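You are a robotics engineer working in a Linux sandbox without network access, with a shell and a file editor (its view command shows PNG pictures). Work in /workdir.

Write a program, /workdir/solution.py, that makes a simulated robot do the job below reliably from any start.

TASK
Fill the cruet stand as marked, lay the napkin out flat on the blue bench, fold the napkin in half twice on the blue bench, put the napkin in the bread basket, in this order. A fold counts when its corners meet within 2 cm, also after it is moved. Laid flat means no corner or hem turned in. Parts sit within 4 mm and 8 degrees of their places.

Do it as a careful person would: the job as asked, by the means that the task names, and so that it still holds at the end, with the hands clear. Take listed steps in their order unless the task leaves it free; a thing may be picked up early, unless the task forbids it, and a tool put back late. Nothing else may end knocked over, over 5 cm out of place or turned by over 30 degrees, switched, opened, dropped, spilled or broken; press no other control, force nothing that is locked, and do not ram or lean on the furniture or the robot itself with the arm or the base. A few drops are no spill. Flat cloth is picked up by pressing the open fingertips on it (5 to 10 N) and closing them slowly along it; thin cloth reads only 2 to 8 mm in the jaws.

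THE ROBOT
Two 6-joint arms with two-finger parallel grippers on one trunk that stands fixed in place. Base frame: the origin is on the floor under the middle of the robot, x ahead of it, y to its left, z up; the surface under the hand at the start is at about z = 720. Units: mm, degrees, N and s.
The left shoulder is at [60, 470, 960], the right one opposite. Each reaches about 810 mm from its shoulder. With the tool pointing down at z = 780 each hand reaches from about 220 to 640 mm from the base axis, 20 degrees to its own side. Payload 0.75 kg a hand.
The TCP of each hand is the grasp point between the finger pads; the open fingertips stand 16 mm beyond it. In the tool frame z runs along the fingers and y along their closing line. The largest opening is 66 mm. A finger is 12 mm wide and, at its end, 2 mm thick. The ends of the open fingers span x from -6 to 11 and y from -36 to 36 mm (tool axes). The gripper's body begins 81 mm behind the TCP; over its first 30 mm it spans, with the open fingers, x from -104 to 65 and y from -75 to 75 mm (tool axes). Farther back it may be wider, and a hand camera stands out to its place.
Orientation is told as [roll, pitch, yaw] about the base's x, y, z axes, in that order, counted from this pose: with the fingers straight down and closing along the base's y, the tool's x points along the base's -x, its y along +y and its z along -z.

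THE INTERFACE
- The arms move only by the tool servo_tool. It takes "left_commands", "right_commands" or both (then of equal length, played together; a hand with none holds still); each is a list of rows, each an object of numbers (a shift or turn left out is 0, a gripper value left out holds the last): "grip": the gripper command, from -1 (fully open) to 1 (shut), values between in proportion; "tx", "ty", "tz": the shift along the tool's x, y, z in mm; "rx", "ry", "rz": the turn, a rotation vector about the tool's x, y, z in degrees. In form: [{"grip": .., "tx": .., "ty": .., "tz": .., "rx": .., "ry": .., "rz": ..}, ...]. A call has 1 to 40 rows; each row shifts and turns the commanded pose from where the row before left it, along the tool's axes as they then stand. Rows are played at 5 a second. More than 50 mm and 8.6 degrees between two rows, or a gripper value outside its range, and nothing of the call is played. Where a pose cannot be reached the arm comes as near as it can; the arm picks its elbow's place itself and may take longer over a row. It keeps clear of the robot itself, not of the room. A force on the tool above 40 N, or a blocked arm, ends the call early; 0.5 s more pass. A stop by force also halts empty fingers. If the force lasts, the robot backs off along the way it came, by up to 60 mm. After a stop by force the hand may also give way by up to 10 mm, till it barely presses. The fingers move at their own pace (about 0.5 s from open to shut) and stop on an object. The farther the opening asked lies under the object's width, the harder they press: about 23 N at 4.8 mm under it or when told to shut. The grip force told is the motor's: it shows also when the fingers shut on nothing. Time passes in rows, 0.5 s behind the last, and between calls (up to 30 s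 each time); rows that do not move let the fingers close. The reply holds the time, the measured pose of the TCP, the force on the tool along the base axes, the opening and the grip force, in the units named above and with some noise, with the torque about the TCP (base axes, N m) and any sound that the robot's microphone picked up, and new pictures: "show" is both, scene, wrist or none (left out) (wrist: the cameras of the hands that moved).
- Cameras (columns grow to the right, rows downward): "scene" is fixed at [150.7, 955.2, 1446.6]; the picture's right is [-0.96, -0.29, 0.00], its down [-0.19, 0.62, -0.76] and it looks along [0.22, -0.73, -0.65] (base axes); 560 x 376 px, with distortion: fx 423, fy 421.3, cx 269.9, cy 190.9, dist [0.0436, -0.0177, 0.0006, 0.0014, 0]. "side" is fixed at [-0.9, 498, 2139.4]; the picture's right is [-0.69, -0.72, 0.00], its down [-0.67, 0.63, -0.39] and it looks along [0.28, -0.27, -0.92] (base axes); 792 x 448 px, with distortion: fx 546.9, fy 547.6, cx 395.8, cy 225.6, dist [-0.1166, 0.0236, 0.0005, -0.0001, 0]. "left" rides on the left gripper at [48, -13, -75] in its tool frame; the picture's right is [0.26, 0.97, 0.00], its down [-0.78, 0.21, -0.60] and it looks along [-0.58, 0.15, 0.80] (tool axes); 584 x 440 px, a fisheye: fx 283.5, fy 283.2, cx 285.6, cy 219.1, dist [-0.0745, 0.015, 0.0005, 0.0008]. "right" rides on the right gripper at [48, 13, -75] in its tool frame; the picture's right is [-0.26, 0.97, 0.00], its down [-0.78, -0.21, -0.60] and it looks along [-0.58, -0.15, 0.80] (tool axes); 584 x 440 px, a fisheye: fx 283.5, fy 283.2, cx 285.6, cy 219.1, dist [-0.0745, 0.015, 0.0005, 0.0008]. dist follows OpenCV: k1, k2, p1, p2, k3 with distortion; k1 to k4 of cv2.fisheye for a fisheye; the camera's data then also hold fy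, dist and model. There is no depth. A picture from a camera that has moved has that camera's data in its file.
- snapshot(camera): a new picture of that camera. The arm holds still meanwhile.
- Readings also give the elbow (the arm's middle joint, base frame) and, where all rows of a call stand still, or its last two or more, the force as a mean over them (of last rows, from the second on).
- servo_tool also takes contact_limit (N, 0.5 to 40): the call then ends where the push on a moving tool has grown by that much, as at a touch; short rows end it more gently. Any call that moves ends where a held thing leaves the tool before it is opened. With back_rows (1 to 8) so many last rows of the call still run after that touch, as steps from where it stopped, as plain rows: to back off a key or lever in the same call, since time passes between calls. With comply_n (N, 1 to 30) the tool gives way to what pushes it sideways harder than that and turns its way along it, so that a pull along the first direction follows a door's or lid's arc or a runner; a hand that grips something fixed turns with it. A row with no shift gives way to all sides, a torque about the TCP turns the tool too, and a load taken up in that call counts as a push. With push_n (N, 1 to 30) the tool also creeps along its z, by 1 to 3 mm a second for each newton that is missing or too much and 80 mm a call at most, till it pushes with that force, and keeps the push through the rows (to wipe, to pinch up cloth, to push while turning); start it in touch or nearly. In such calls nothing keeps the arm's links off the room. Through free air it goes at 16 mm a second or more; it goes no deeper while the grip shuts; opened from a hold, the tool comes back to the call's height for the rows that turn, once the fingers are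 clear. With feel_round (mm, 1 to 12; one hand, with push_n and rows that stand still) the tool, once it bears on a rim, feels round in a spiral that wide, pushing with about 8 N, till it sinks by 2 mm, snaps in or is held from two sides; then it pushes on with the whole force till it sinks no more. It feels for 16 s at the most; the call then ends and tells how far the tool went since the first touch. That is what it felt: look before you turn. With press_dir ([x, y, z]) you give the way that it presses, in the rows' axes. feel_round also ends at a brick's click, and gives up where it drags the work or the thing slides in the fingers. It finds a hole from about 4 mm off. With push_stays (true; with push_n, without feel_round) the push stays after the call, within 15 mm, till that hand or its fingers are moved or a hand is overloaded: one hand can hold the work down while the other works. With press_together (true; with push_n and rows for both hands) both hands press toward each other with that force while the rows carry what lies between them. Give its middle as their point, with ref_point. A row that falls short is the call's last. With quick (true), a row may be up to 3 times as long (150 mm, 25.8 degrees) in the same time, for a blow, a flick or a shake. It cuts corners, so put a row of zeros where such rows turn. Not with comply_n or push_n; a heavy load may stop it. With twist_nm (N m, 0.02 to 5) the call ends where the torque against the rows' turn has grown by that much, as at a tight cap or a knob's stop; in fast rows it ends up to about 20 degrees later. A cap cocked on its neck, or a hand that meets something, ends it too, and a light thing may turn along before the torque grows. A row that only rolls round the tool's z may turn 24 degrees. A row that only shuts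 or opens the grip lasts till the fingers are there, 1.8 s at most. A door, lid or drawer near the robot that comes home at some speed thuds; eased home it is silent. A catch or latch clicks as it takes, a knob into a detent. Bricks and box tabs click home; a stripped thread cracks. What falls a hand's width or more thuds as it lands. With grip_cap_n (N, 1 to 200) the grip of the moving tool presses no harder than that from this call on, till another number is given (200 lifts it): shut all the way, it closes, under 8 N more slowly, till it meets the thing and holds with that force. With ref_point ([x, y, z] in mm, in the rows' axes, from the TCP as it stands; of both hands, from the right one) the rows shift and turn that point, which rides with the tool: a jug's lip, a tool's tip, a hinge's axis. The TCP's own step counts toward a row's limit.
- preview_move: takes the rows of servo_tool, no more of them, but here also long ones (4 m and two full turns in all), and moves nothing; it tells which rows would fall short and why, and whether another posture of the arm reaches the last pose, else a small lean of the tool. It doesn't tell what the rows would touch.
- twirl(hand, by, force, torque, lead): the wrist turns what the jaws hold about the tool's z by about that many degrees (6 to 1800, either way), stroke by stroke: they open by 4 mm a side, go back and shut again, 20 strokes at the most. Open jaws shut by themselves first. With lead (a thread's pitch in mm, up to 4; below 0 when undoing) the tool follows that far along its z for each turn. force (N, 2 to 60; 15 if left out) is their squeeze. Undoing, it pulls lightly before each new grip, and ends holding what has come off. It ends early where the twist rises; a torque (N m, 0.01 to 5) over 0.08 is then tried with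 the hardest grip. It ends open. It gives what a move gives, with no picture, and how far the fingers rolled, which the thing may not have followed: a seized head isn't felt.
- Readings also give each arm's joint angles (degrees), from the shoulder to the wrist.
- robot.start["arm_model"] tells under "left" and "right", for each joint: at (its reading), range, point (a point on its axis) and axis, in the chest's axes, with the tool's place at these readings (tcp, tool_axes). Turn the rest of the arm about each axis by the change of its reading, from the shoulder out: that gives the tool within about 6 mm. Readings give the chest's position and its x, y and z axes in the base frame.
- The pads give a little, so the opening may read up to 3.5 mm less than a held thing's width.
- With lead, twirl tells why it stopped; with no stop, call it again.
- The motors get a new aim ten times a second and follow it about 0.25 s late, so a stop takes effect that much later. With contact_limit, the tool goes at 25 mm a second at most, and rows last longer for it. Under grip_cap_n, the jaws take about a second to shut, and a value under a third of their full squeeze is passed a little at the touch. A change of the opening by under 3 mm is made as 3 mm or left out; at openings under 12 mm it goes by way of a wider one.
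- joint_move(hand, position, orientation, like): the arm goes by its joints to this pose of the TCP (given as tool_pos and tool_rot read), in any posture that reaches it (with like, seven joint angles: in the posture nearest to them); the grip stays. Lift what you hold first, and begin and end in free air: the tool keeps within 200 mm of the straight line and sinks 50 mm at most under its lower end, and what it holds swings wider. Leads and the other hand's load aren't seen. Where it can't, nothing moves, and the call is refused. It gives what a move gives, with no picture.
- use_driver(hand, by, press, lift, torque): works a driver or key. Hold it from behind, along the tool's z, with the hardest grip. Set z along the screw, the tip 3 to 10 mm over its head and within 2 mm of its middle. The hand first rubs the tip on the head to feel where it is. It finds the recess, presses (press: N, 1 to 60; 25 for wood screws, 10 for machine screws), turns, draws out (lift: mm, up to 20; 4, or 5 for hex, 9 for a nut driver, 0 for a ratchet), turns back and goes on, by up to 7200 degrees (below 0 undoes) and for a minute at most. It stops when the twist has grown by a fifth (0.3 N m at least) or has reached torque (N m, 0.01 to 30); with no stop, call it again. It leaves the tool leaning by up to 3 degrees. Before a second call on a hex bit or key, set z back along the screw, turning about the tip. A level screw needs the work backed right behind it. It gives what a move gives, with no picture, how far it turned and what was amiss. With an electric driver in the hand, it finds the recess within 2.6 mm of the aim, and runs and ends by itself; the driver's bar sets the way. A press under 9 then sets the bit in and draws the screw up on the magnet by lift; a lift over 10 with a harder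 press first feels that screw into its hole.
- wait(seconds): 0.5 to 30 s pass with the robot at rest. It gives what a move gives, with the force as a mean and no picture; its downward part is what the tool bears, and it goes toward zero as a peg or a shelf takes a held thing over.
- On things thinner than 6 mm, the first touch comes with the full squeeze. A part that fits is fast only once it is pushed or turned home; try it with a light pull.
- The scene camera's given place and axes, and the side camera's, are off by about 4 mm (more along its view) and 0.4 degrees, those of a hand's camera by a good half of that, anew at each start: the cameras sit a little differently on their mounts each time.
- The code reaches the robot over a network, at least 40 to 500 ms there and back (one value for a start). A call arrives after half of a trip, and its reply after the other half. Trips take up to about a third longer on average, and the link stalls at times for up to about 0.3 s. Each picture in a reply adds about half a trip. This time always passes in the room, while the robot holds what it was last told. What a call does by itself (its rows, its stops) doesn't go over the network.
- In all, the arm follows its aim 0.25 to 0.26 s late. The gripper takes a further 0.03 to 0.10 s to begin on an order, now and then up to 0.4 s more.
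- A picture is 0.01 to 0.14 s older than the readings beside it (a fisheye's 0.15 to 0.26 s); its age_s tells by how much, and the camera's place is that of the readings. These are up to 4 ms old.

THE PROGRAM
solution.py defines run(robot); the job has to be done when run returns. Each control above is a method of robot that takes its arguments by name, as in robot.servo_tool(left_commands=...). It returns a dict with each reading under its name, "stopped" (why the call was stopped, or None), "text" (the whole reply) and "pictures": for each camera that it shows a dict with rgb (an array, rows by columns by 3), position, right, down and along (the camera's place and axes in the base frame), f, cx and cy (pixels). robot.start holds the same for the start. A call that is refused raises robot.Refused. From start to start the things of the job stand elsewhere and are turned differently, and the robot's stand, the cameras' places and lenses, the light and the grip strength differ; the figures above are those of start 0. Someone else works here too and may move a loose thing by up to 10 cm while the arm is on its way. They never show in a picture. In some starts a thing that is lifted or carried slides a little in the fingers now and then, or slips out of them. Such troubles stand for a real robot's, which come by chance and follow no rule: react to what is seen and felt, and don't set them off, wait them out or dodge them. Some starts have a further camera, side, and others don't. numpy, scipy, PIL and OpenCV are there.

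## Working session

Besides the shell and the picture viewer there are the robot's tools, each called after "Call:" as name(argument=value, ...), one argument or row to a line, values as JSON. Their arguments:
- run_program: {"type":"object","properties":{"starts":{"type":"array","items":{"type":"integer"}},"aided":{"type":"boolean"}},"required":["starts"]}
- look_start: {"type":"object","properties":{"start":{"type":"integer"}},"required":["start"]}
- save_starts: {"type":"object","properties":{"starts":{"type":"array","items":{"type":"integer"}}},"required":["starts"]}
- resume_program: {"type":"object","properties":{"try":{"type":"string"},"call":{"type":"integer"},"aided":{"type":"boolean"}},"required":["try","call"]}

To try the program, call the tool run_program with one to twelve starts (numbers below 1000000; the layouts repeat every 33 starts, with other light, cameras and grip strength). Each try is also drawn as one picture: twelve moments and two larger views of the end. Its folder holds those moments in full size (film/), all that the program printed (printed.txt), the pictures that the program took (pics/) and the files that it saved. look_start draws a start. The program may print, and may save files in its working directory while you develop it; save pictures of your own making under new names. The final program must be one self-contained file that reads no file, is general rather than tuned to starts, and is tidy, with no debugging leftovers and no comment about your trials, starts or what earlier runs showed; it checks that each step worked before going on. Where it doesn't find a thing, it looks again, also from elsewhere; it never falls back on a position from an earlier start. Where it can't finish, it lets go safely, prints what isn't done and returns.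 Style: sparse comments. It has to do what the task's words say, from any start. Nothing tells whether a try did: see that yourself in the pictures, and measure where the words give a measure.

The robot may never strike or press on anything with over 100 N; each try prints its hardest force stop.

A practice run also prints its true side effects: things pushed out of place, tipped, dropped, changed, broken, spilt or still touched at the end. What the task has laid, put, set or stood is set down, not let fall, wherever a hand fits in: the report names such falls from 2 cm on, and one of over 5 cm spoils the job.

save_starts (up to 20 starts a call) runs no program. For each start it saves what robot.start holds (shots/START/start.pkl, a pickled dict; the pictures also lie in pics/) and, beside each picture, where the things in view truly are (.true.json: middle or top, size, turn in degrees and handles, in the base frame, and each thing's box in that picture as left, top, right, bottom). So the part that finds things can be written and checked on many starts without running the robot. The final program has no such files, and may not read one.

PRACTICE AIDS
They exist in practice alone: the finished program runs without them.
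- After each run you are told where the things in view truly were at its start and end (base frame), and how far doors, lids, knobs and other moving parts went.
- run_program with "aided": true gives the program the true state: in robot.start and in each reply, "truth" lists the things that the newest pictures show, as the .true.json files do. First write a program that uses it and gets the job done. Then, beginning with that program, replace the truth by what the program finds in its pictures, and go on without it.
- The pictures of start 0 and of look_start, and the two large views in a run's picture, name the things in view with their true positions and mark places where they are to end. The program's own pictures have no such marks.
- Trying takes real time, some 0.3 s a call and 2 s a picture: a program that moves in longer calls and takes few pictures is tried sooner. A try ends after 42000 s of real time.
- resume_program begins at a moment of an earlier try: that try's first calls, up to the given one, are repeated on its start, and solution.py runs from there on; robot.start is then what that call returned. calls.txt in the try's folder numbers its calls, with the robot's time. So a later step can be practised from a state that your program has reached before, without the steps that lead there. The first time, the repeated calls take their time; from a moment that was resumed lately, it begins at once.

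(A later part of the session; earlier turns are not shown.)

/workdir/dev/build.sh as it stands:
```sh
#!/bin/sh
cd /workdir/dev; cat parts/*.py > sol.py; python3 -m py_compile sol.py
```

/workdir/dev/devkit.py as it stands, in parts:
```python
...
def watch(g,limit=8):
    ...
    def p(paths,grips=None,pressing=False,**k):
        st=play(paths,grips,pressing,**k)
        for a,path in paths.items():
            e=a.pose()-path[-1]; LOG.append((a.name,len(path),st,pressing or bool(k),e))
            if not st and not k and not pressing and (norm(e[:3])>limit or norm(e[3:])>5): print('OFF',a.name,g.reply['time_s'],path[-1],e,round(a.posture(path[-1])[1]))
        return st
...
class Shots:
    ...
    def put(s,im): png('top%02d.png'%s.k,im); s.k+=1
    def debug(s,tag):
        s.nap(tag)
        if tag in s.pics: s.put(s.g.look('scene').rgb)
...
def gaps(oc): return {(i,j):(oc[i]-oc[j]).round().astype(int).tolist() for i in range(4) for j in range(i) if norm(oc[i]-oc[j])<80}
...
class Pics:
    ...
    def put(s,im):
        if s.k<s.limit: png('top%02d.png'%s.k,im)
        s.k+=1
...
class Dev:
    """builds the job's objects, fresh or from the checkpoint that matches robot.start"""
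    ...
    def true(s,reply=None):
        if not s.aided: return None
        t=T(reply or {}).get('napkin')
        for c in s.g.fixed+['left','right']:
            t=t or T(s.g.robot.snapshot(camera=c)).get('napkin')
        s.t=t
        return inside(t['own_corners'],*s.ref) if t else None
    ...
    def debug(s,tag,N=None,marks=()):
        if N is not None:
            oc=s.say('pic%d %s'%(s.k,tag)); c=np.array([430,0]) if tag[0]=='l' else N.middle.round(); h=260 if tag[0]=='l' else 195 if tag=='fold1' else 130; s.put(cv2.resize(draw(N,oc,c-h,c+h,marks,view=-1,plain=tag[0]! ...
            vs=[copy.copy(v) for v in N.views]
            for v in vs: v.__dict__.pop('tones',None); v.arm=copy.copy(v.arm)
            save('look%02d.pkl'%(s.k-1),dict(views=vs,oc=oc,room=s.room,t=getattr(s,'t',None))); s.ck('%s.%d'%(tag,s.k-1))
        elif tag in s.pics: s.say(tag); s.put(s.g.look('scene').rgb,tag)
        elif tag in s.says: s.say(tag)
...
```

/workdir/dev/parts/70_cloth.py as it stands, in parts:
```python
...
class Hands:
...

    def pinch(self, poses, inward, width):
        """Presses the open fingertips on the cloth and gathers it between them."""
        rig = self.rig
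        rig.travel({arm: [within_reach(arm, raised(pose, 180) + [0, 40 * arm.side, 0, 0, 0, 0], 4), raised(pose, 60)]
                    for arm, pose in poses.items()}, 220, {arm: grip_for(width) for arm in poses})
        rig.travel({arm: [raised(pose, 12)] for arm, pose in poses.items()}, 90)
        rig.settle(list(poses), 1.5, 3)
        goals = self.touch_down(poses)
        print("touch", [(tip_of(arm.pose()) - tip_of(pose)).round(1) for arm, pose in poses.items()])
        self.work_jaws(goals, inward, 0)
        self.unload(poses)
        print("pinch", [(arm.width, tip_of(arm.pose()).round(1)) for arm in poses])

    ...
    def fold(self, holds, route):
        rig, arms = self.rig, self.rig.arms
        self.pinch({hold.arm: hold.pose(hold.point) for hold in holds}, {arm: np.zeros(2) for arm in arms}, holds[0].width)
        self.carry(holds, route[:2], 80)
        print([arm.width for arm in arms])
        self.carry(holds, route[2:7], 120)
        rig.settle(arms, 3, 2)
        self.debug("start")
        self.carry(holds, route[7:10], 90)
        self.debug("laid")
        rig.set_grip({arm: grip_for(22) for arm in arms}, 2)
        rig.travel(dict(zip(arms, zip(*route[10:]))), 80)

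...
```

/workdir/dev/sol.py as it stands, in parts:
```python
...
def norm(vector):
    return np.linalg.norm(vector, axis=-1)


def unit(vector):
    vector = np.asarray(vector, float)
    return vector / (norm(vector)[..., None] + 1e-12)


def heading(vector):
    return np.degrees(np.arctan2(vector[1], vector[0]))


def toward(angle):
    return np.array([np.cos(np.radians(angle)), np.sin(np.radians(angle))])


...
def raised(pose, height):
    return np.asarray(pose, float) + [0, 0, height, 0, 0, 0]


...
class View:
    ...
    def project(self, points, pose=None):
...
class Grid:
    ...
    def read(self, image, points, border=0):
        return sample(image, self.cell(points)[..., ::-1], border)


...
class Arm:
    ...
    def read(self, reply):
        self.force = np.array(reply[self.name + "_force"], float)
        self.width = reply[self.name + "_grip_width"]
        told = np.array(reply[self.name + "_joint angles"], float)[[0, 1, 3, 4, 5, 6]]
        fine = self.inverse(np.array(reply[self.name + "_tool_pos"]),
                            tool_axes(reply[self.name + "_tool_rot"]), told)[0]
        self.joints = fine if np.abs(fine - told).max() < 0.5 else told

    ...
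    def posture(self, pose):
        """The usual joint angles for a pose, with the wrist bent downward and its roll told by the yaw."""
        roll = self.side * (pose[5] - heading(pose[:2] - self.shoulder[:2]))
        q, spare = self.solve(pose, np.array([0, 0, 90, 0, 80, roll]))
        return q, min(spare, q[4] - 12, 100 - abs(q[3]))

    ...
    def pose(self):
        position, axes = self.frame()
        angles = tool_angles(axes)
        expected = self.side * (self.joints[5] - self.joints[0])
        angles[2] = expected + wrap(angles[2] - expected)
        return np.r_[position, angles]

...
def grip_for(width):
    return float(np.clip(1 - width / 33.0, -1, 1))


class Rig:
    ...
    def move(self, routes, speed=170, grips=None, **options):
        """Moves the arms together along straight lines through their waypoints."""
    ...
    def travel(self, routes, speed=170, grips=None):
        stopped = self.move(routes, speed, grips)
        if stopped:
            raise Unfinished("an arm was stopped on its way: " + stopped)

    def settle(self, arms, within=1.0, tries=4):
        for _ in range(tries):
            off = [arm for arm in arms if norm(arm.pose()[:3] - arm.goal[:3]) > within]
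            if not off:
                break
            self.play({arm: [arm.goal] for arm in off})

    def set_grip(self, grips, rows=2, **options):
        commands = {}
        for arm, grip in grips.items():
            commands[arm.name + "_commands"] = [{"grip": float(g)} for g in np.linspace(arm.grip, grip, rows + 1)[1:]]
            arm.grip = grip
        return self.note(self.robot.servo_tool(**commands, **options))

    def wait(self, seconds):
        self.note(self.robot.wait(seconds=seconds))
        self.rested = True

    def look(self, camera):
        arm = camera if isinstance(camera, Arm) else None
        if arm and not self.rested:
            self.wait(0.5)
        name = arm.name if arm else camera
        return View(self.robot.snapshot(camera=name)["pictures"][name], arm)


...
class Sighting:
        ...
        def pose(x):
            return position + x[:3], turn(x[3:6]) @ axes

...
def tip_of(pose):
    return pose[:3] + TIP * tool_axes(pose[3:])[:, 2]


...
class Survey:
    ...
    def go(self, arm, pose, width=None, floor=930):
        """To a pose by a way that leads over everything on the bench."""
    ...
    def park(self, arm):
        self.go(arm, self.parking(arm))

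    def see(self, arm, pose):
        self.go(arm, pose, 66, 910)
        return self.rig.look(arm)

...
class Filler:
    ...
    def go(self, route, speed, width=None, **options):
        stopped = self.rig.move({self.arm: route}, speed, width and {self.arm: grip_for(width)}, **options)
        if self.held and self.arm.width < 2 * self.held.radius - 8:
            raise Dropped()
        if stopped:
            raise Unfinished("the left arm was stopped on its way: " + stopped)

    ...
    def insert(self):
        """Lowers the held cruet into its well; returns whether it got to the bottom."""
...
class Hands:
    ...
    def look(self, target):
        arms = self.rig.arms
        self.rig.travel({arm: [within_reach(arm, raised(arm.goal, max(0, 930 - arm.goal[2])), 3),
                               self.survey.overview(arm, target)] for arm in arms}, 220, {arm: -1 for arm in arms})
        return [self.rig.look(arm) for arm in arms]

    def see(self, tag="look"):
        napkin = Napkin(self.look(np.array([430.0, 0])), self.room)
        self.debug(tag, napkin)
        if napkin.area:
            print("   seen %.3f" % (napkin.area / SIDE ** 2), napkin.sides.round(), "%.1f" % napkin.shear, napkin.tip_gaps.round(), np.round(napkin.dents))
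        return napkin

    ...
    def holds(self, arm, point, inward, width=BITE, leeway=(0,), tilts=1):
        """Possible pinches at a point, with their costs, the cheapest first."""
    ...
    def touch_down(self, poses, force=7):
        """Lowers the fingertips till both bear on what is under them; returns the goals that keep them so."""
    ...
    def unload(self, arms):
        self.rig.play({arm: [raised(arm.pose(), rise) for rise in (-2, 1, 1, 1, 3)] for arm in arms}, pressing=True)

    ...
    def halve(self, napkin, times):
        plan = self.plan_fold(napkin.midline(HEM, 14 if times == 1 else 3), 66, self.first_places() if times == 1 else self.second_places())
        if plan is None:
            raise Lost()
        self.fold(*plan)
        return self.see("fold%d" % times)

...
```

```bash
cd /workdir; cat dev/parts/50_survey.py dev/parts/52_mover.py; cat dev/ck.py; cat dev/log.sh; tail -40 runs/057_start8/out.txt
```

```text
# ---------------------------------------------------------------- looking around

def camera_on_tool(arm):
    """The hand camera's place, and the middle of its free field of view, in the tool frame."""
    return np.array([48.0, -13.0 * arm.side, -75.0]), unit([-0.2, 0.05 * arm.side, 0.98])


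def viewpoint(arm, target, yaw, slant, distance):
    """The pose from which the hand's camera sees the target along a ray that leans toward yaw."""
    place, ray = camera_on_tool(arm)
    angles = np.array([0.0, 11.5 - slant, yaw])
    return np.r_[np.asarray(target) - tool_axes(angles) @ (place + distance * ray), angles]


def aimed(arm, wrist, target, roll):
    """The pose with the wrist at this point and the camera on the target, rolled about its line of sight."""
    place, axes = camera_on_tool(arm)[0] + [0, 0, arm.hand], TOOL_DOWN
    for _ in range(8):
        line = unit(target - wrist - axes @ place)
        yaw = heading((target - wrist)[:2])
        level = about_z(yaw) @ about_y(11.5 - np.degrees(np.arctan2(line[:2] @ toward(yaw), -line[2])))
        axes = turn(roll * line) @ level @ TOOL_DOWN
    return np.r_[wrist + arm.hand * axes[:, 2], tool_angles(axes)]


def in_reach(arm, poses, spare=8):
    return all(arm.posture(pose)[1] > spare for pose in np.atleast_2d(poses))


class Survey:
    """Finds the things and calibrates the arms on the stand."""

    def __init__(self, rig):
        self.rig, self.calibration = rig, Calibration(rig.arms)
        self.room = Room(self.calibration)

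    def parking(self, arm):
        return np.array([380, arm.side * 520, 1080, 0, 0, 0.0])

    def go(self, arm, pose, width=None, floor=930):
        """To a pose by a way that leads over everything on the bench."""
        route = [pose]
        if arm.goal[2] < floor - 5:
            route.insert(0, within_reach(arm, raised(arm.goal, floor - arm.goal[2]), 3))
        if pose[2] < floor - 5:
            route.insert(-1, within_reach(arm, raised(pose, floor - pose[2]), 3))
        self.rig.travel({arm: route}, 220, width and {arm: grip_for(width)})

    def park(self, arm):
        self.go(arm, self.parking(arm))

    def see(self, arm, pose):
        self.go(arm, pose, 66, 910)
        return self.rig.look(arm)

    def see_stand(self, view, around=None):
        around = self.room.stand if around is None else around
        sighting = sight_stand(view, around, self.room.hidden(view, stand=around))
        if sighting:
            self.calibration.add(sighting)
        return sighting

    def find_stand(self, around=None):
        left, around = self.rig.left, self.room.stand if around is None else around
        places = [(320, 330), (320, 130), (320, 530), (500, 330), (500, 130), (500, 530)]
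        for x, y in ([] if around is None else [np.maximum(around[:2], (300, 0))]) + places:
            view = self.see(left, within_reach(left, viewpoint(left, [x, y, STAND_TOP], 0, 11.5 + (x - 320) / 12, 400)))
            if self.see_stand(view, around):
                return view
        raise Unfinished("the cruet stand was not found")

    def calibrate(self, arm, poses, wanted):
        """Sees the stand in several postures."""
        views, seen = [], 0
        for pose in poses:
            if seen < wanted and in_reach(arm, pose, 8):
                views.append(self.see(arm, pose))
                seen += self.see_stand(views[-1]) is not None
        if seen < 4:
            raise Unfinished("the %s hand could not see the cruet stand" % arm.name)
        return views

    def middle(self):
        return on_stand(self.calibration.stand, np.zeros(3))

    def near_poses(self, arm):
        for yaw, slant, distance in [(80, 30, 300), (140, 15, 280), (20, 0, 270), (-60, 35, 320), (-120, 25, 300),
                                     (-170, 35, 380), (-90, 5, 270), (-30, 20, 300), (40, 20, 300)]:
            options = [viewpoint(arm, self.middle(), yaw, slant + more, distance + farther)
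                       for farther in range(0, 301, 30) for more in (0, 8, 16, 24, -10)]
            yield from [pose for pose in options if in_reach(arm, pose, 15) and pose[2] > 915 and pose[0] > 215][:1]

    def far_poses(self, arm):
        for azimuth, radius, z, roll in [(62, 540, 1130, 0), (68, 560, 1080, 40), (52, 560, 1090, 30),
                                         (45, 550, 1080, -25), (55, 500, 1170, -45), (66, 560, 1070, -30),
                                         (66, 500, 1200, 20), (56, 570, 1060, 0), (60, 530, 1140, 45)]:
            wrist = np.r_[arm.shoulder[:2] + radius * toward(azimuth), z]
            yield aimed(arm, wrist, self.middle(), roll)

    def overview(self, arm, target):
        line = target[:2] - arm.shoulder[:2]
        radius = np.clip(norm(line) - 200, 220, 510)
        wrist = arm.shoulder + np.r_[radius * unit(line), min(330, np.sqrt(580 ** 2 - radius ** 2))]
        return aimed(arm, wrist, at_height(target[:2] - 50 * unit(line), BENCH_Z), 0)

    def sweep(self, shift=0):
        """Pictures of the bench around the stand."""
        left, views = self.rig.left, []
        for x, across, yaw in [(400, 160, 30), (560, 130, 0), (620, -130, -15), (450, -170, -45)]:
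            target = [x - shift / 2, self.room.stand[1] + across + np.sign(across) * shift, BENCH_Z]
            pose = viewpoint(left, target, yaw + shift / 4, 28, 400)
            views.append(self.see(left, within_reach(left, np.r_[max(pose[0], 290), pose[1:]])))
        return views

    def see_basket(self):
        right, room = self.rig.right, self.room
        views = []
        for target in ([] if room.basket is None else [room.basket[:2]]) + [
                np.array([x, room.stand[1] + across]) for x, across in ((380, -580), (420, -440), (360, -720))]:
            views.append(self.see(right, self.overview(right, target)))
            found = find_basket(views[-2:], target)
            if found is not None:
                room.basket = found
                return views
        raise Unfinished("the bread basket was not found")

    def begin(self):
        """Calibrates both arms and finds the stand, the ledge and the basket; returns the left hand's pictures."""
        (left, right), room = self.rig.arms, self.room
        self.park(right)
        views = [self.find_stand()]
        views += self.calibrate(left, self.near_poses(left), 7)
        for _ in range(3):
            places = len(self.calibration.places)
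            self.park(left)
            self.calibrate(right, self.far_poses(right), 6)
            self.park(right)
            views.append(self.find_stand())
            if len(self.calibration.places) == places:
                break
            self.calibration.forget(right)
        views = [view.update() for view in views]
        for shift in (0, 80):
            views += self.sweep(shift)
            room.ledge = room.ledge or find_ledge(views[-4:] + self.see_basket())
            if room.ledge:
                self.park(right)
                return views
        raise Unfinished("the end of the bench was not found")


def within_reach(arm, pose, spare=10):
    """The pose, drawn toward the shoulder as far as needed."""
    inward = np.r_[unit(arm.shoulder[:2] - pose[:2]), np.zeros(4)]
    for back in range(0, 300, 10):
        if in_reach(arm, pose + back * inward, spare):
            return pose + back * inward
    return pose


# ---------------------------------------------------------------- making room on the bench

ZONE = 250.0  # the napkin needs the bench clear this far to each side
LEEWAY = 40.0  # how far from its place the stand may be left


class Mover:
    """Slides the stand and the basket along the bench, and keeps count so that they can be put back."""

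    def __init__(self, rig, survey):
        self.rig, self.survey, self.room = rig, survey, survey.room
        self.stand_shift, self.basket_shift = np.zeros(2), np.zeros(2)

    def draw(self, arm, pose, width, step):
        """Grips from above and draws the thing along; returns how far it went in the hand."""
        rig = self.rig
        step = np.r_[step, 0, 0, 0, 0]
        self.survey.go(arm, raised(pose, 50), width)
        rig.travel({arm: [pose]}, 60)
        rig.settle([arm], 1.5, 3)
        rig.set_grip({arm: 1}, 4)
        start = arm.pose()
        print("draw", arm.width, step[:2])
        if 1.5 < arm.width < width - 6:
            rig.move({arm: [raised(pose + step, 1)]}, 45, pressing=True)
            rig.move({arm: [raised(arm.pose(), -1)]}, 45, pressing=True)
        moved = (arm.pose() - start)[:2]
        rig.set_grip({arm: grip_for(width)}, 4)
        rig.travel({arm: [within_reach(arm, raised(arm.goal, 60), 2)]}, 70)
        return moved

    def slide_stand(self, step):
        arm, room = self.rig.left, self.room
        ring = at_height(on_stand(room.stand, np.r_[HANDLE, 0]), HANDLE_TOP - 8)
        radial = heading(ring - arm.shoulder)
        moved = self.draw(arm, np.r_[ring, 0, 0, radial + (room.stand[2] - radial) % 180 - 90], 24, step)
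        self.stand_shift += moved
        self.survey.find_stand(room.stand + np.r_[moved, 0])

    def slide_basket(self, step):
        arm, room = self.rig.right, self.room
        rim = room.basket[:2] + (BASKET_HALF - 7) * toward(room.basket[2] - 90)
        moved = self.draw(arm, np.r_[rim, BASKET_RIM + 2, 0, 0, room.basket[2]], 34, step)
        self.basket_shift += moved
        room.basket = room.basket + np.r_[moved, 0]
        self.survey.see_basket()

    def free_step(self, step):
        """As much of a shift as the stand has room for."""
        room = self.room
        rim = on_stand(room.stand, box_surface((-85, 85), (-70, 70), (0, 0), 15))
        feet = np.array([foot + np.r_[-cruet.radius, 0, cruet.height - 30] for cruet, foot in room.feet().items()
                         if cruet in room.seated] + [rim[0]])
        points = np.vstack([rim, feet])
        gaps = [room.gap(points + np.r_[share * step, 0], ["stand"] + room.seated).min() for share in np.linspace(0, 1, 21)]
        return step * (np.argmin(np.r_[np.array(gaps) > min(8, gaps[0] - 0.5), False]) - 1) / 20

    def make_room(self):
        room, square = self.room, np.array([[1, 1, 0], [1, -1, 0], [-1, 1, 0], [-1, -1, 0]])
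        for _ in range(3):
            lack = ZONE - on_stand(room.stand, square * np.r_[STAND_HALF, 0])[:, 1].min()
            if lack > 15:
                self.slide_stand(self.free_step(np.array([0, lack])))
        for _ in range(3):
            lack = ZONE + room.basket[1] + BASKET_HALF * np.abs(toward(room.basket[2])).sum()
            if lack > 15:
                self.slide_basket(np.array([0, -lack]))

    def put_back(self):
        for _ in range(4):
            if abs(self.basket_shift[1]) > 8:
                self.survey.see_basket()
                self.slide_basket(-self.basket_shift)
        self.survey.park(self.rig.right)
        for _ in range(4):
            if abs(self.stand_shift[1]) > 8:
                self.survey.find_stand()
                self.slide_stand(self.free_step(np.array([0, -self.stand_shift[1]])))
        self.survey.park(self.rig.left)
        if norm(self.basket_shift) > 45 or norm(self.stand_shift) > 48:
            raise Unfinished("the stand or the basket is not back in its place")
import sys,glob,re
for d in sorted(glob.glob('/workdir/runs/%s*'%sys.argv[1])):
    calls=[l.split() for l in open(d+'/calls.txt') if l[:1].isdigit()]; out=[]
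    for t,l in sorted((float(re.findall(r'ck_([\d.]+)_',f)[0]),f.split('_')[-1][:-4]) for f in glob.glob(d+'/ck_*')):
        c=[c for c in calls if c[2]=='wait' and abs(float(c[1])-t)<0.35]
        if len(sys.argv)<3 or any(a==l for a in sys.argv[2:]): out.append('%s:%s'%(l,c[-1][0] if c else '?'))
    print(d.split('/')[-1],*out)
#!/bin/bash
# log.sh RUN [pattern] : compact cloth log
for d in /workdir/runs/$1*; do echo "== ${d##*/}"; grep -E "${2:-^ *[0-9]+ (pic|end)|seen|^lost|^square|^layers|^midline}" $d/out.txt | sed -e 's/np.float64//g; s/, /,/g; s/\. / /g; s/\.\]/]/g; s/  */ /g' | awk '/pic|end/{printf "\n%s", $0; next} {printf " |%s", $0}' | sed -e 's/ look \[\[[^ ]*\]\]//; s/ shear//' | cut -c1-230 | tail -${3:-99}; echo; done
pinch [(2.1, array([509.9, 122.8, 724.7])), (2.3, array([ 505.9, -122.1,  720.3]))]
span 265.0 [2.1, 2.3]
1360 pic22 look [[309, -162, 5], [634, -169, 4], [641, 161, 3], [316, 163, 10]] 0.97 top 10 shear -0.4 325 328
   seen 1.008 [329. 333. 332. 332.] 0.9 [3. 4. 8. 5.] [5. 4.]
midline [3.5 0.1] [1.5 1.5]
fold (array([409.8,  59.8]), 5, array([-0.1,  1. ]), 60) [(-91, 0), (89, 0)]
touch [array([ 0.7,  0.9, -6.1]), array([ 0.2, -0. , -3.3])]
pinch [(1.8, array([472.9, 149.1, 719. ])), (2.3, array([ 467.3, -149.3,  723.8]))]
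[1.8, 2.3]
OFF left 1392.2 [ 567.9 -107.6  880.3   57.7   31.8 -157.1] [-3.5  3.3 -9.2 -1.2 -0.3 -0.7] 4
1406 pic23 fold1 [[256, -84, 1], [259, -85, 6], [586, -62, 4], [588, -60, 1]] 0.5 top 13 shear {(1, 0): [3, -1, 5], (3, 2): [2, 2, -3]}
   seen 0.511 [336. 167. 336. 165.] -0.1 [5. 7. 0. 3.] [5. 3.]
midline [-0.9  1.7] [1.5 1.5]
fold (array([290,   0]), 90, array([-1.,  0.]), 60) [(-87, -12), (-87, 0)]
OFF left 1414.4 [409.5  77.5 798.7   0.  -12.  -86.7] [-1.4  4.5  8.7 -0.4  0.4  0.3] 30
OFF left 1415.2 [409.5  77.5 750.7   0.  -12.  -86.7] [-0.3  2.  47.5 -0.1  0.2  0.3] 25
OFF right 1415.2 [417.5 -61.5 751.    0.    0.  -86.7] [-1.2  0.9 28.6 -0.1 -0.  -0.1] 16
touch [array([ 0.1, -0.4, -4.5]), array([-1.1, -1.1, -2.7])]
pinch [(2.3, array([412.4,  75.1, 725.2])), (2.8, array([412.8, -59.6, 725.4]))]
[2.3, 2.8]
OFF left 1436.6 [290.   71.3 746.7   0.  -12.  -90. ] [69.7 -1.3 64.7  0.1 -0.   0. ] 21
OFF right 1436.6 [290. -68. 747.   0.   0. -90.] [65.8  1.4 60.8 -0.2 -0.1  0.2] 29
OFF left 1439.1 [265.   71.3 808.7   0.  -12.  -90. ] [ 20.1  -3.1 -33.9   1.4  -1.7  -0.5] 27
OFF right 1439.1 [265. -68. 809.   0.   0. -90.] [  6.8   8.7 -34.8   1.6   2.2  -0.1] 26
OFF left 1440.4 [ 328.3  129.2 1093.5    0.   -10.3  -51.8] [ -45.1  -62.9 -306.9    1.9   -3.8  -38.6] 38
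OFF right 1440.4 [ 328.3 -129.2 1093.4    0.   -10.3   51.8] [ -64.2   60.3 -274.5    0.1    9.7 -141.6] 37
1441 pic24 fold2 [[455, -76, 3], [442, -76, 1], [466, -69, 6], [490, -41, 1]] 0.29 top 26 shear {(1, 0): [-13, 0, -2], (2, 0): [11, 7, 3], (2, 1): [24, 7, 5], (3, 0): [35, 34, -2], (3, 1): [48, 34, 0], (3, 2): [24, 27, -5]}
   seen 0.238 [149. 170. 196. 180.] 11.3 [9. 7. 0. 3.] [78. 25.]
OFF left 1445.9 [ 380.  520. 1080.    0.    0.    0.] [ -18.6 -133.2  -40.3   -0.1   -0.4  -17.3] 32
OFF right 1448.0 [ 288.5 -406.1 1090.9    0.    -4.9   15.6] [  3.8  99.4 -37.1   2.3   1.9 -46.8] 33
OFF left 1450.6 [ 380.  520. 1080.    0.    0.    0.] [-13.8 -87.3 -25.7  -0.2   0.   -8.7] 32
OFF right 1453.8 [429.5 -40.  799.    3.3   0.   77.4] [-1.9  0.5 -2.6 -0.1 -0.  -6.5] 13
touch [array([-0. , -1.3, -0.8])]
pinch [(3.0, array([401.7, -36.8, 723.8]))]
layers 3.0
1490 pic25 stowed [[446, -217, 3], [443, -230, 0], [492, -460, 12], [504, -421, 7]] 0.32 top 41 shear {(1, 0): [-3, -13, -3], (3, 2): [12, 39, -5]}
   seen 0.303 [235. 262. 132. 145.] -24.4 [ 1. 21.  2.  2.] [ 8. 13.]
draw 11.5 [ -1.8 163.6]
OFF left 1517.8 [ 380.  520. 1080.    0.    0.    0.] [ -8.6 -41.   -5.2  -0.2  -1.1  -0.3] 32
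1517 end [[449, -64, 1], [446, -82, 1], [493, -297, 12], [505, -257, 7]] 0.3 top 37 shear {(1, 0): [-3, -18, 0], (3, 2): [13, 40, -5]}
```

```bash
cd /workdir; sed -n '955,985p' runs/057_start8/calls.txt | cut -c1-200; head -5 runs/057_start8/calls.txt; ls runs/057_start8 | head -100 | tr '\n' ' '
```

```text
955 1407.5 s snapshot
956 1408.7 s wait
957 1414.4 s servo_tool
958 1415.2 s servo_tool
959 1416.1 s servo_tool
960 1416.9 s servo_tool
961 1417.7 s servo_tool
962 1418.9 s servo_tool
963 1419.8 s servo_tool
964 1420.6 s servo_tool
965 1427.5 s servo_tool
966 1429.1 s servo_tool
967 1432.2 s servo_tool
968 1434.0 s servo_tool
969 1436.6 s servo_tool
970 1438.0 s servo_tool
971 1439.1 s servo_tool
972 1440.4 s servo_tool
973 1441.5 s wait
974 1441.6 s snapshot
975 1441.8 s snapshot
976 1442.3 s snapshot
977 1443.5 s wait
978 1445.9 s servo_tool
979 1448.0 s servo_tool
980 1449.2 s wait
981 1449.3 s snapshot
982 1450.6 s servo_tool
983 1453.8 s servo_tool
984 1455.1 s servo_tool
985 1455.9 s servo_tool
1 3.5 s servo_tool
2 5.1 s servo_tool
3 6.2 s wait
4 6.3 s snapshot
5 10.3 s servo_tool
calls.txt ck_1039.4_look.15.pkl ck_1084.5_look.16.pkl ck_1131.8_look.17.pkl ck_1175.3_look.18.pkl ck_1222.1_look.19.pkl ck_1268.1_look.20.pkl ck_1317.4_look.21.pkl ck_1362.0_look.22.pkl ck_1408.7_fold1.23.pkl ck_1443.5_fold2.24.pkl ck_1492.5_stowed.25.pkl ck_288.5_filled.pkl ck_319.8_room.pkl ck_325.7_look.0.pkl ck_371.3_look.1.pkl ck_420.4_look.2.pkl ck_462.6_look.3.pkl ck_512.7_look.4.pkl ck_562.6_look.5.pkl ck_616.0_look.6.pkl ck_666.5_look.7.pkl ck_717.3_look.8.pkl ck_766.1_look.9.pkl ck_816.9_look.10.pkl ck_844.6_look.11.pkl ck_891.8_look.12.pkl ck_938.2_look.13.pkl ck_988.8_look.14.pkl film film.png look00.pkl look01.pkl look02.pkl look03.pkl look04.pkl look05.pkl look06.pkl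 look07.pkl look08.pkl look09.pkl look10.pkl look11.pkl look12.pkl look13.pkl look14.pkl look15.pkl look16.pkl look17.pkl look18.pkl look19.pkl look20.pkl look21.pkl look22.pkl look23.pkl look24.pkl look25.pkl out.txt pics printed.txt solution.py top00.png top01.png top02.png top03.png top04.png top05.png top06.png top07.png top08.png top09.png top10.png top11.png top12.png top13.png top14.png top15.png top16.png top17.png top18.png top19.png top20.png top21.png top22.png top23.png top24.png top25.png 
```

```bash
cd /workdir; sed -i "s/c\[2\]=='wait'/c[3]=='wait'/" dev/ck.py; python3 dev/ck.py 057_start8 look.22 fold1.23 room filled; python3 dev/ck.py 057_start6 | tr ' ' '\n' | tail -6 | tr '\n' ' '
python3 - <<'E'
import re
s=open('/workdir/dev/devkit.py').read()
s=s.replace("round(a.posture(path[-1])[1]))","round(a.posture(path[-1])[1]),WHY(g))")
s=s.replace("LOG=[]\n","LOG=[]\ndef WHY(g): return ' / '.join(l for l in g.reply['text'].split('\\n') if not l.startswith(('left_','right_','time_s','chest')))[:260]\n")
open('/workdir/dev/devkit.py','w').write(s)
E
cat > solution.py <<'E'
import sys; sys.path.insert(0,'/workdir/dev')
from devkit import *
def run(robot):
    D=Dev(robot); g,S,M,F,H=D.g,D.S,D.M,D.F,D.H; err=''
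    D.pics=('start','laid')
    try:
        N=H.see('fold1'); print([a.joints.round() for a in g.arms]); N=H.halve(N,2); print([a.joints.round() for a in g.arms])
    except (Unfinished,Lost) as e: err=repr(e)
    print(err)
E
cat dev/build.sh; dev/build.sh
```

```text
057_start8 filled:239 room:260 look.22:933 fold1.23:956
look.5:402 look.6:430 look.7:458 fold1.8:479 fold2.9:498 stowed.10:529 #!/bin/sh
cd /workdir/dev; cat parts/*.py > sol.py; python3 -m py_compile sol.py
```

Call:
resume_program(
  try="057_start8",
  call=956,
  aided=true,
)

```text
start 8: the program ran to its end; ended at 1453 s after 32 calls; force stops 0; side effects: cs basket was pushed out of place; picture: runs/058_start8/film.png
truly, at the start (base frame, mm): cruet stand middle [321.0, 403.0, 798.0], turned -84.0 degrees; oil flask middle [387.0, 566.0, 783.0], turned 9.0 degrees; vinegar flask middle [448.0, 458.0, 783.0], turned -168.0 degrees; salt shaker middle [500.0, 372.0, 752.0], turned 114.0 degrees; pepper shaker middle [546.0, 271.0, 752.0], turned 164.0 degrees; toothpick pot middle [487.0, 537.0, 753.0], turned 34.0 degrees; napkin middle [419.0, 93.0, 740.0], its own corners [[357.0, 101.0, 721.0], [449.0, 6.0, 721.0], [428.0, 176.0, 748.0], [354.0, 200.0, 721.0]], 20% lying open; blue bench top [490.0, 110.0, 720.0], turned -90.0 degrees; bread basket top [405.0, -210.0, 726.0], turned -90.0 degrees; bread basket middle [405.0, -210.0, 735.0], turned -90.0 degrees
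truly, at the end (base frame, mm): cruet stand middle [320.0, 403.0, 798.0], turned -84.0 degrees; oil flask middle [343.0, 450.0, 791.0], turned -19.0 degrees; vinegar flask middle [351.0, 364.0, 791.0], turned -156.0 degrees; salt shaker middle [276.0, 455.0, 760.0], turned 82.0 degrees; pepper shaker middle [290.0, 345.0, 760.0], turned -162.0 degrees; toothpick pot middle [283.0, 399.0, 761.0], turned 58.0 degrees; napkin middle [350.0, -5.0, 724.0], its own corners [[421.0, -85.0, 723.0], [415.0, -83.0, 721.0], [419.0, -93.0, 725.0], [452.0, -68.0, 721.0]], 28% lying open; blue bench top [490.0, 110.0, 720.0], turned -90.0 degrees; bread basket top [407.0, -373.0, 726.0], turned -90.0 degrees; bread basket middle [407.0, -373.0, 735.0], turned -90.0 degrees
1411 pic0 fold1 [[256, -84, 1], [259, -85, 6], [586, -62, 4], [588, -60, 1]] 0.5 top 13 shear {(1, 0): [3, -1, 5], (3, 2): [2, 2, -3]}
   seen 0.510 [336. 167. 336. 165.] 0.0 [5. 7. 0. 3.] [5. 3.]
[array([53.,  8., 73., -2., 88.,  2.]), array([51.,  8., 73.,  1., 89., -4.])]
midline [-0.8  1.7] [1.5 1.5]
fold (array([290,   0]), 90, array([-1.,  0.]), 60) [(-87, -12), (-87, 0)]
touch [array([-2.5,  2.4, -4.8]), array([-1.4, -1.9, -2.9])]
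pinch [(8.5, array([406.2,  70.6, 718.6])), (3.2, array([415.5, -62.3, 720.6]))]
OFF left 1434.4 [409.6  77.4 915.7   0.  -12.  -86.7] [ -0.6   0.7 -28.8  -1.2   1.2   0. ] 39 left joints allow a turn about the tool's z of: [130.0, -210.0] / right joints allow a turn about the tool's z of: [40.0, -300.0]
OFF right 1434.4 [417.6 -61.7 916.    0.    0.  -86.7] [  1.3  -0.  -18.2  -1.1  -0.9  -0.2] 28 left joints allow a turn about the tool's z of: [130.0, -210.0] / right joints allow a turn about the tool's z of: [40.0, -300.0]
[8.1, 3.2]
1437 start [[474, -82, 16], [469, -78, 21], [507, -83, 23], [514, -55, 1]] 0.07 top 183 shear {(1, 0): [-5, 4, 5], (2, 0): [33, -2, 7], (2, 1): [38, -6, 2], (3, 0): [40, 26, -15], (3, 1): [45, 22, -20], (3, 2): [7, 28, -22]}
1441 laid [[426, -84, 3], [420, -82, 1], [424, -93, 5], [456, -67, 1]] 0.26 top 33 shear {(1, 0): [-6, 2, -2], (2, 0): [-2, -9, 2], (2, 1): [4, -11, 4], (3, 0): [30, 17, -2], (3, 1): [36, 15, 0], (3, 2): [32, 26, -4]}
1451 pic3 fold2 [[426, -84, 3], [420, -82, 1], [424, -92, 5], [457, -67, 1]] 0.28 top 20 shear {(1, 0): [-6, 2, -2], (2, 0): [-2, -8, 2], (2, 1): [4, -10, 4], (3, 0): [31, 17, -2], (3, 1): [37, 15, 0], (3, 2): [33, 25, -4]}
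   seen 0.284 [188. 166. 176. 175.] 2.2 [ 7. 19.  5.  3.] [16.  7.]
[array([53.,  9., 72., -2., 89.,  1.]), array([51.,  9., 73.,  1., 90., -4.])]
```

```bash
cd /workdir; tail -34 runs/058_start8/calls.txt | tr '\n' ';'; echo; python3 dev/grid.py 058_start8 0 4 0.6; cat dev/grid.py
```

```text
955 1407.5 s snapshot;956 1408.7 s wait;957 1409.8 s wait;958 1410.8 s servo_tool;959 1411.9 s wait;960 1412.0 s snapshot;961 1412.2 s snapshot;962 1412.8 s snapshot;963 1414.0 s wait;964 1419.7 s servo_tool;965 1421.0 s servo_tool;966 1421.8 s servo_tool;967 1422.6 s servo_tool;968 1423.4 s servo_tool;969 1424.7 s servo_tool;970 1425.5 s servo_tool;971 1430.1 s servo_tool;972 1431.4 s servo_tool;973 1434.4 s servo_tool;974 1436.3 s servo_tool;975 1437.1 s servo_tool;976 1437.2 s snapshot;977 1437.4 s snapshot;978 1441.1 s servo_tool;979 1441.2 s snapshot;980 1441.4 s snapshot;981 1442.7 s servo_tool;982 1444.5 s servo_tool;983 1449.9 s servo_tool;984 1451.0 s wait;985 1451.2 s snapshot;986 1451.3 s snapshot;987 1451.9 s snapshot;988 1453.1 s wait;
"""grid.py RUNPREFIX a b scale : one row per start"""
import sys,glob,cv2,numpy as np
a,b,sc=int(sys.argv[2]),int(sys.argv[3]),float(sys.argv[4]); rows=[]
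for d in sorted(sum([glob.glob('/workdir/runs/%s*'%p) for p in sys.argv[1].split(',')],[])):
    f=sorted(glob.glob(d+'/top*.png'))[a:b if b else None]; n=int(520*sc)
    ims=[cv2.resize(cv2.imread(x),(n,n),interpolation=cv2.INTER_AREA) for x in f]
    if ims:
        r=np.hstack(ims); cv2.putText(r,d.split('start')[-1],(2,n-4),0,.6,(0,255,255),2); rows.append(r)
w=max(r.shape[1] for r in rows)
cv2.imwrite('/workdir/dev/o.png',np.vstack([np.pad(r,((0,0),(0,w-r.shape[1]),(0,0))) for r in rows]))
```

View /workdir/dev/o.png

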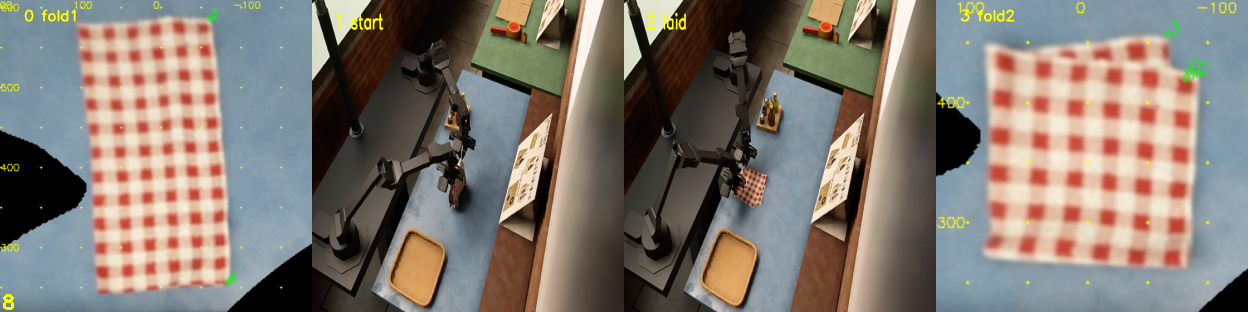

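```bash
cd /workdir
cat > solution.py <<'E'
import sys; sys.path.insert(0,'/workdir/dev')
from devkit import *
def run(robot):
    D=Dev(robot); g,S,M,F,H=D.g,D.S,D.M,D.F,D.H; R=g.right
    L=lambda oc:np.array([norm((oc[1]-oc[2])[:2]),norm((oc[0]-oc[3])[:2])])
    S.park(g.left)
    for force,rows,inset in [(15,16,20),(7,4,20),(15,4,20),(7,16,20),(4,16,20),(25,16,20)]:
        oc=D.true(); mid=oc[:,:2].mean(0); along=unit((oc[2]-oc[1])[:2]); p=mid+inset*toward(heading(along)+90)
        h=H.holds(R,p,heading(along),66)[0][1]; pose=h.pose(p)
        S.go(R,raised(pose,50),66); g.travel({R:[raised(pose,12)]},90); g.settle([R],1.5,3)
        goals=H.touch_down({R:pose},force); a=D.true(); z=tip_of(R.pose())[2]
        g.set_grip({R:1},rows); g.wait(.5); b=D.true(); w=R.width
        g.set_grip({R:-1},16); H.unload([R]); g.travel({R:[raised(R.pose(),70)]}); c=D.true()
        print(force,rows,inset,'z %.1f'%z,'before',L(a),'gather',L(a)-L(b),'w',w,'top',D.t['top_z'],'after',L(c),gaps(c))
    D.put(g.look(R).rgb)
E
```

```text
(no output)
```

Call:
resume_program(
  try="057_start8",
  call=956,
  aided=true,
)

```text
start 8: the program ran to its end; ended at 1547 s after 90 calls; force stops 0; side effects: cs basket was pushed out of place; picture: runs/059_start8/film.png
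truly, at the start (base frame, mm): cruet stand middle [321.0, 403.0, 798.0], turned -84.0 degrees; oil flask middle [387.0, 566.0, 783.0], turned 9.0 degrees; vinegar flask middle [448.0, 458.0, 783.0], turned -168.0 degrees; salt shaker middle [500.0, 372.0, 752.0], turned 114.0 degrees; pepper shaker middle [546.0, 271.0, 752.0], turned 164.0 degrees; toothpick pot middle [487.0, 537.0, 753.0], turned 34.0 degrees; napkin middle [419.0, 93.0, 740.0], its own corners [[357.0, 101.0, 721.0], [449.0, 6.0, 721.0], [428.0, 176.0, 748.0], [354.0, 200.0, 721.0]], 20% lying open; blue bench top [490.0, 110.0, 720.0], turned -90.0 degrees; bread basket top [405.0, -210.0, 726.0], turned -90.0 degrees; bread basket middle [405.0, -210.0, 735.0], turned -90.0 degrees
truly, at the end (base frame, mm): cruet stand middle [320.0, 403.0, 798.0], turned -84.0 degrees; oil flask middle [343.0, 450.0, 791.0], turned -19.0 degrees; vinegar flask middle [351.0, 364.0, 791.0], turned -156.0 degrees; salt shaker middle [276.0, 455.0, 760.0], turned 82.0 degrees; pepper shaker middle [290.0, 345.0, 760.0], turned -162.0 degrees; toothpick pot middle [283.0, 399.0, 761.0], turned 58.0 degrees; napkin middle [437.0, -9.0, 724.0], its own corners [[308.0, -111.0, 721.0], [318.0, -109.0, 727.0], [575.0, -86.0, 725.0], [592.0, -75.0, 721.0]], 46% lying open; blue bench top [490.0, 110.0, 720.0], turned -90.0 degrees; bread basket top [407.0, -373.0, 726.0], turned -90.0 degrees; bread basket middle [407.0, -373.0, 735.0], turned -90.0 degrees; leaflet middle [863.0, 145.0, 903.0], turned -91.0 degrees
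15 16 20 z 720.3 before [325.7 331.7] gather [66.3 59. ] w 6.4 top 733.0 after [312.3 324.7] {(1, 0): [4, 1, 5], (3, 2): [8, 7, -4]}
7 4 20 z 720.5 before [312.3 324.7] gather [51.8 52.9] w 6.4 top 736.0 after [292.1 302.6] {(1, 0): [4, 2, 6], (3, 2): [6, 4, -4]}
15 4 20 z 720.4 before [293.2 303.6] gather [42.8 39.8] w 8.3 top 738.0 after [301.9 316.6] {(1, 0): [4, 2, 5], (3, 2): [10, 7, -4]}
7 16 20 z 720.5 before [301.9 316.6] gather [56.4 51.1] w 7.4 top 739.0 after [297.8 316.1] {(1, 0): [3, 3, 5], (3, 2): [14, 11, -4]}
4 16 20 z 720.5 before [297.9 317.1] gather [55.3 52.3] w 7.6 top 742.0 after [279.5 299. ] {(1, 0): [4, 3, 5], (3, 2): [14, 10, -4]}
OFF right 1545.9 [459.4 -57.9 850.   -3.1  -1.9  96.8] [ 8.5  6.2 44.9 -3.4 -3.  -0. ] 20 right joints allow a turn about the tool's z of: [230.0, -120.0]
25 16 20 z 720.1 before [279.5 300.1] gather [1.  1.1] w 54.5 top 747.0 after [258.  286.3] {(1, 0): [10, 2, 6], (3, 2): [17, 11, -4]}
```

```bash
cd /workdir; cat >> dev/devkit.py <<'E'
def previews(g):
    """tells when the robot's own preview objects to a two-hand call"""
    robot=g.robot
    class R:
        def __getattr__(s,k): return getattr(robot,k)
        def servo_tool(s,**k):
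            rows={n:v for n,v in k.items() if n.endswith('_commands')}
            if len(rows)==2:
                t=robot.preview_move(**rows)['text']
                if 'short' in t: print('PREVIEW',len(rows['left_commands']),t[:420].replace('\n',' '))
            t0=g.reply['time_s']; r=robot.servo_tool(**k); x=WHY_(r)
            if x: print('TEXT',r['time_s'],x)
            return r
    g.robot=R()
def WHY_(r): return ' / '.join(l for l in r['text'].split('\n') if not l.startswith(('left_','right_','time_s','chest','left joints allow','right joints allow','truth')))[:300]
E
python3 - <<'E'
s=open('/workdir/dev/parts/70_cloth.py').read()
s=s.replace("def pinch(self, poses, inward, width):","def pinch(self, poses, inward, width, force=7):").replace("goals = self.touch_down(poses)\n","goals = self.touch_down(poses, force)\n")
s=s.replace("{arm: np.zeros(2) for arm in arms}, holds[0].width)","{arm: np.zeros(2) for arm in arms}, holds[0].width, self.force)\n        self.debug('pinched')")
open('/workdir/dev/parts/70_cloth.py','w').write(s)
E
dev/build.sh; cat > solution.py <<'E'
import sys; sys.path.insert(0,'/workdir/dev')
from devkit import *
def run(robot):
    D=Dev(robot); g,S,M,F,H=D.g,D.S,D.M,D.F,D.H; err=''; previews(g)
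    D.says=('start','laid','pinched'); H.force=14
    try:
        N=H.see('fold1'); N=H.halve(N,2)
    except (Unfinished,Lost) as e: err=repr(e)
    print(err)
E
```

```text
(no output)
```

Call:
resume_program(
  try="057_start8",
  call=956,
  aided=true,
)

```text
start 8: the program ran to its end; ended at 1464 s after 50 calls; force stops 0; side effects: cs basket was pushed out of place; picture: runs/060_start8/film.png
truly, at the start (base frame, mm): cruet stand middle [321.0, 403.0, 798.0], turned -84.0 degrees; oil flask middle [387.0, 566.0, 783.0], turned 9.0 degrees; vinegar flask middle [448.0, 458.0, 783.0], turned -168.0 degrees; salt shaker middle [500.0, 372.0, 752.0], turned 114.0 degrees; pepper shaker middle [546.0, 271.0, 752.0], turned 164.0 degrees; toothpick pot middle [487.0, 537.0, 753.0], turned 34.0 degrees; napkin middle [419.0, 93.0, 740.0], its own corners [[357.0, 101.0, 721.0], [449.0, 6.0, 721.0], [428.0, 176.0, 748.0], [354.0, 200.0, 721.0]], 20% lying open; blue bench top [490.0, 110.0, 720.0], turned -90.0 degrees; bread basket top [405.0, -210.0, 726.0], turned -90.0 degrees; bread basket middle [405.0, -210.0, 735.0], turned -90.0 degrees
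truly, at the end (base frame, mm): cruet stand middle [320.0, 403.0, 798.0], turned -84.0 degrees; oil flask middle [343.0, 450.0, 791.0], turned -19.0 degrees; vinegar flask middle [351.0, 364.0, 791.0], turned -156.0 degrees; salt shaker middle [276.0, 455.0, 760.0], turned 82.0 degrees; pepper shaker middle [290.0, 345.0, 760.0], turned -162.0 degrees; toothpick pot middle [283.0, 399.0, 761.0], turned 58.0 degrees; napkin middle [340.0, -7.0, 724.0], its own corners [[405.0, -94.0, 724.0], [399.0, -94.0, 721.0], [415.0, -87.0, 727.0], [439.0, -70.0, 721.0]], 28% lying open; blue bench top [490.0, 110.0, 720.0], turned -90.0 degrees; bread basket top [407.0, -373.0, 726.0], turned -90.0 degrees; bread basket middle [407.0, -373.0, 735.0], turned -90.0 degrees
: [2, 2, -3]}
   seen 0.511 [336. 167. 336. 165.] 0.0 [5. 7. 1. 3.] [4. 3.]
midline [-0.8  1.7] [1.6 1.5]
fold (array([290,   0]), 90, array([-1.,  0.]), 60) [(-87, -12), (-87, 0)]
TEXT 1423.1 right hand out of reach, approached as far as the arm can: row 1 (row 1: the arm would meet the other arm; short by 21.0 mm and 3.0 degrees)
touch [array([-2.7,  3.3, -4.9]), array([-1.4, -3.1, -2.7])]
TEXT 1430.2 stopped in row 4 (right hand): the held thing left the tool; the commanded pose is now the measured one
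pinch [(2.3, array([404.6,  79.2, 719. ])), (8.1, array([413.4, -63. , 722.7]))]
1432 pinched [[277, -79, 1], [280, -76, 6], [559, -55, 6], [569, -50, 1]] 0.43 top 28 shear {(1, 0): [3, 3, 5], (3, 2): [10, 5, -5]}
[2.3, 2.8]
1438 start [[468, -79, 14], [463, -76, 19], [506, -70, 14], [513, -43, 1]] 0.07 top 180 shear {(1, 0): [-5, 3, 5], (2, 0): [38, 8, 0], (2, 1): [43, 5, -5], (3, 0): [45, 35, -13], (3, 1): [50, 32, -18], (3, 2): [7, 27, -13]}
1442 laid [[411, -92, 4], [405, -92, 1], [421, -86, 8], [445, -68, 1]] 0.24 top 38 shear {(1, 0): [-6, 0, -3], (2, 0): [10, 6, 4], (2, 1): [16, 6, 7], (3, 0): [34, 24, -3], (3, 1): [40, 24, 0], (3, 2): [24, 18, -7]}
PREVIEW 6 left hand would fall short: row 4 (row 4: the arm would meet the other arm; short by 7.0 mm and 0.0 degrees; another posture of the arm reaches the last pose)
TEXT 1455.2 left hand out of reach, approached as far as the arm can: row 4 (row 4: the arm would meet the other arm; short by 6.0 mm and 0.0 degrees)
OFF left 1455.2 [265.   71.4 808.7   0.  -12.  -90. ] [  0.1  -1.  -35.1   0.3  -0.2  -0.1] 27 left hand out of reach, approached as far as the arm can: row 4 (row 4: the arm would meet the other arm; short by 6.0 mm and 0.0 degrees) / left joints allow a turn about the tool's z of: [140.0, -210.0] / right joints allow a turn about the tool's z of: [20.
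OFF right 1455.2 [265.  -68.1 809.    0.    0.  -90. ] [ -3.   -0.5 -30.5  -0.4  -0.8  -0.3] 26 left hand out of reach, approached as far as the arm can: row 4 (row 4: the arm would meet the other arm; short by 6.0 mm and 0.0 degrees) / left joints allow a turn about the tool's z of: [140.0, -210.0] / right joints allow a turn about the tool's z of: [20.
1461 pic1 fold2 [[410, -93, 4], [404, -93, 1], [420, -86, 7], [444, -69, 1]] 0.28 top 17 shear {(1, 0): [-6, 0, -3], (2, 0): [10, 7, 3], (2, 1): [16, 7, 6], (3, 0): [34, 24, -3], (3, 1): [40, 24, 0], (3, 2): [24, 17, -6]}
   seen 0.277 [185. 165. 174. 172.] 0.5 [ 7. 18.  2.  2.] [14.  6.]
```

```bash
cd /workdir
cat > solution.py <<'E'
import sys; sys.path.insert(0,'/workdir/dev')
from devkit import *
def run(robot):
    D=Dev(robot); g,S,M,F,H=D.g,D.S,D.M,D.F,D.H; R=g.right
    L=lambda oc:np.array([norm((oc[1]-oc[2])[:2]),norm((oc[0]-oc[3])[:2])])
    S.park(g.left)
    def pic(tag):
        v=g.look(R); u=v.project(tip_of(R.pose())).astype(int); im=v.rgb[u[1]-130:u[1]+70,u[0]-100:u[0]+100]; D.put(cv2.resize(im,(520,520),interpolation=cv2.INTER_CUBIC),'%s w%.1f'%(tag,R.width)); print(tag,R.width,tip_of(R.pose())[2].round(1),L(D.true()))
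    force,inset=8,12
    oc=D.true(); mid=oc[:,:2].mean(0); along=unit((oc[2]-oc[1])[:2]); p=mid+inset*toward(heading(along)+90)
    h=[h for _,h in H.holds(R,p,heading(along),66) if h.yaw>0][0]; pose=h.pose(p)
    S.go(R,raised(pose,50),66); g.travel({R:[raised(pose,12)]},90); g.settle([R],1.5,3)
    goals=H.touch_down({R:pose},force); pic('down')
    for w in (50,35,20,10,0):
        g.set_grip({R:grip_for(w)},4); pic('close')
    for z in (1,4,15,40):
        g.move({R:[raised(pose,z)]},20,pressing=True); pic('up%d'%z)
E
cat > dev/sheet.py <<'E'
"""sheet.py RUN cols size [a b]: the topNN pictures of one run"""
import sys,glob,cv2,numpy as np
c,n=int(sys.argv[2]),int(sys.argv[3]); f=sorted(glob.glob('/workdir/runs/%s*/top*.png'%sys.argv[1]))
if len(sys.argv)>4: f=f[int(sys.argv[4]):int(sys.argv[5])]
ims=[cv2.imread(x) for x in f]; h=n*ims[0].shape[0]//ims[0].shape[1]
ims=[cv2.resize(i,(n,h),interpolation=cv2.INTER_AREA) for i in ims]; ims+=[ims[0]*0]*(-len(ims)%c)
cv2.imwrite('/workdir/dev/o.png',np.vstack([np.hstack(ims[k:k+c]) for k in range(0,len(ims),c)]))
E
```

```text
(no output)
```

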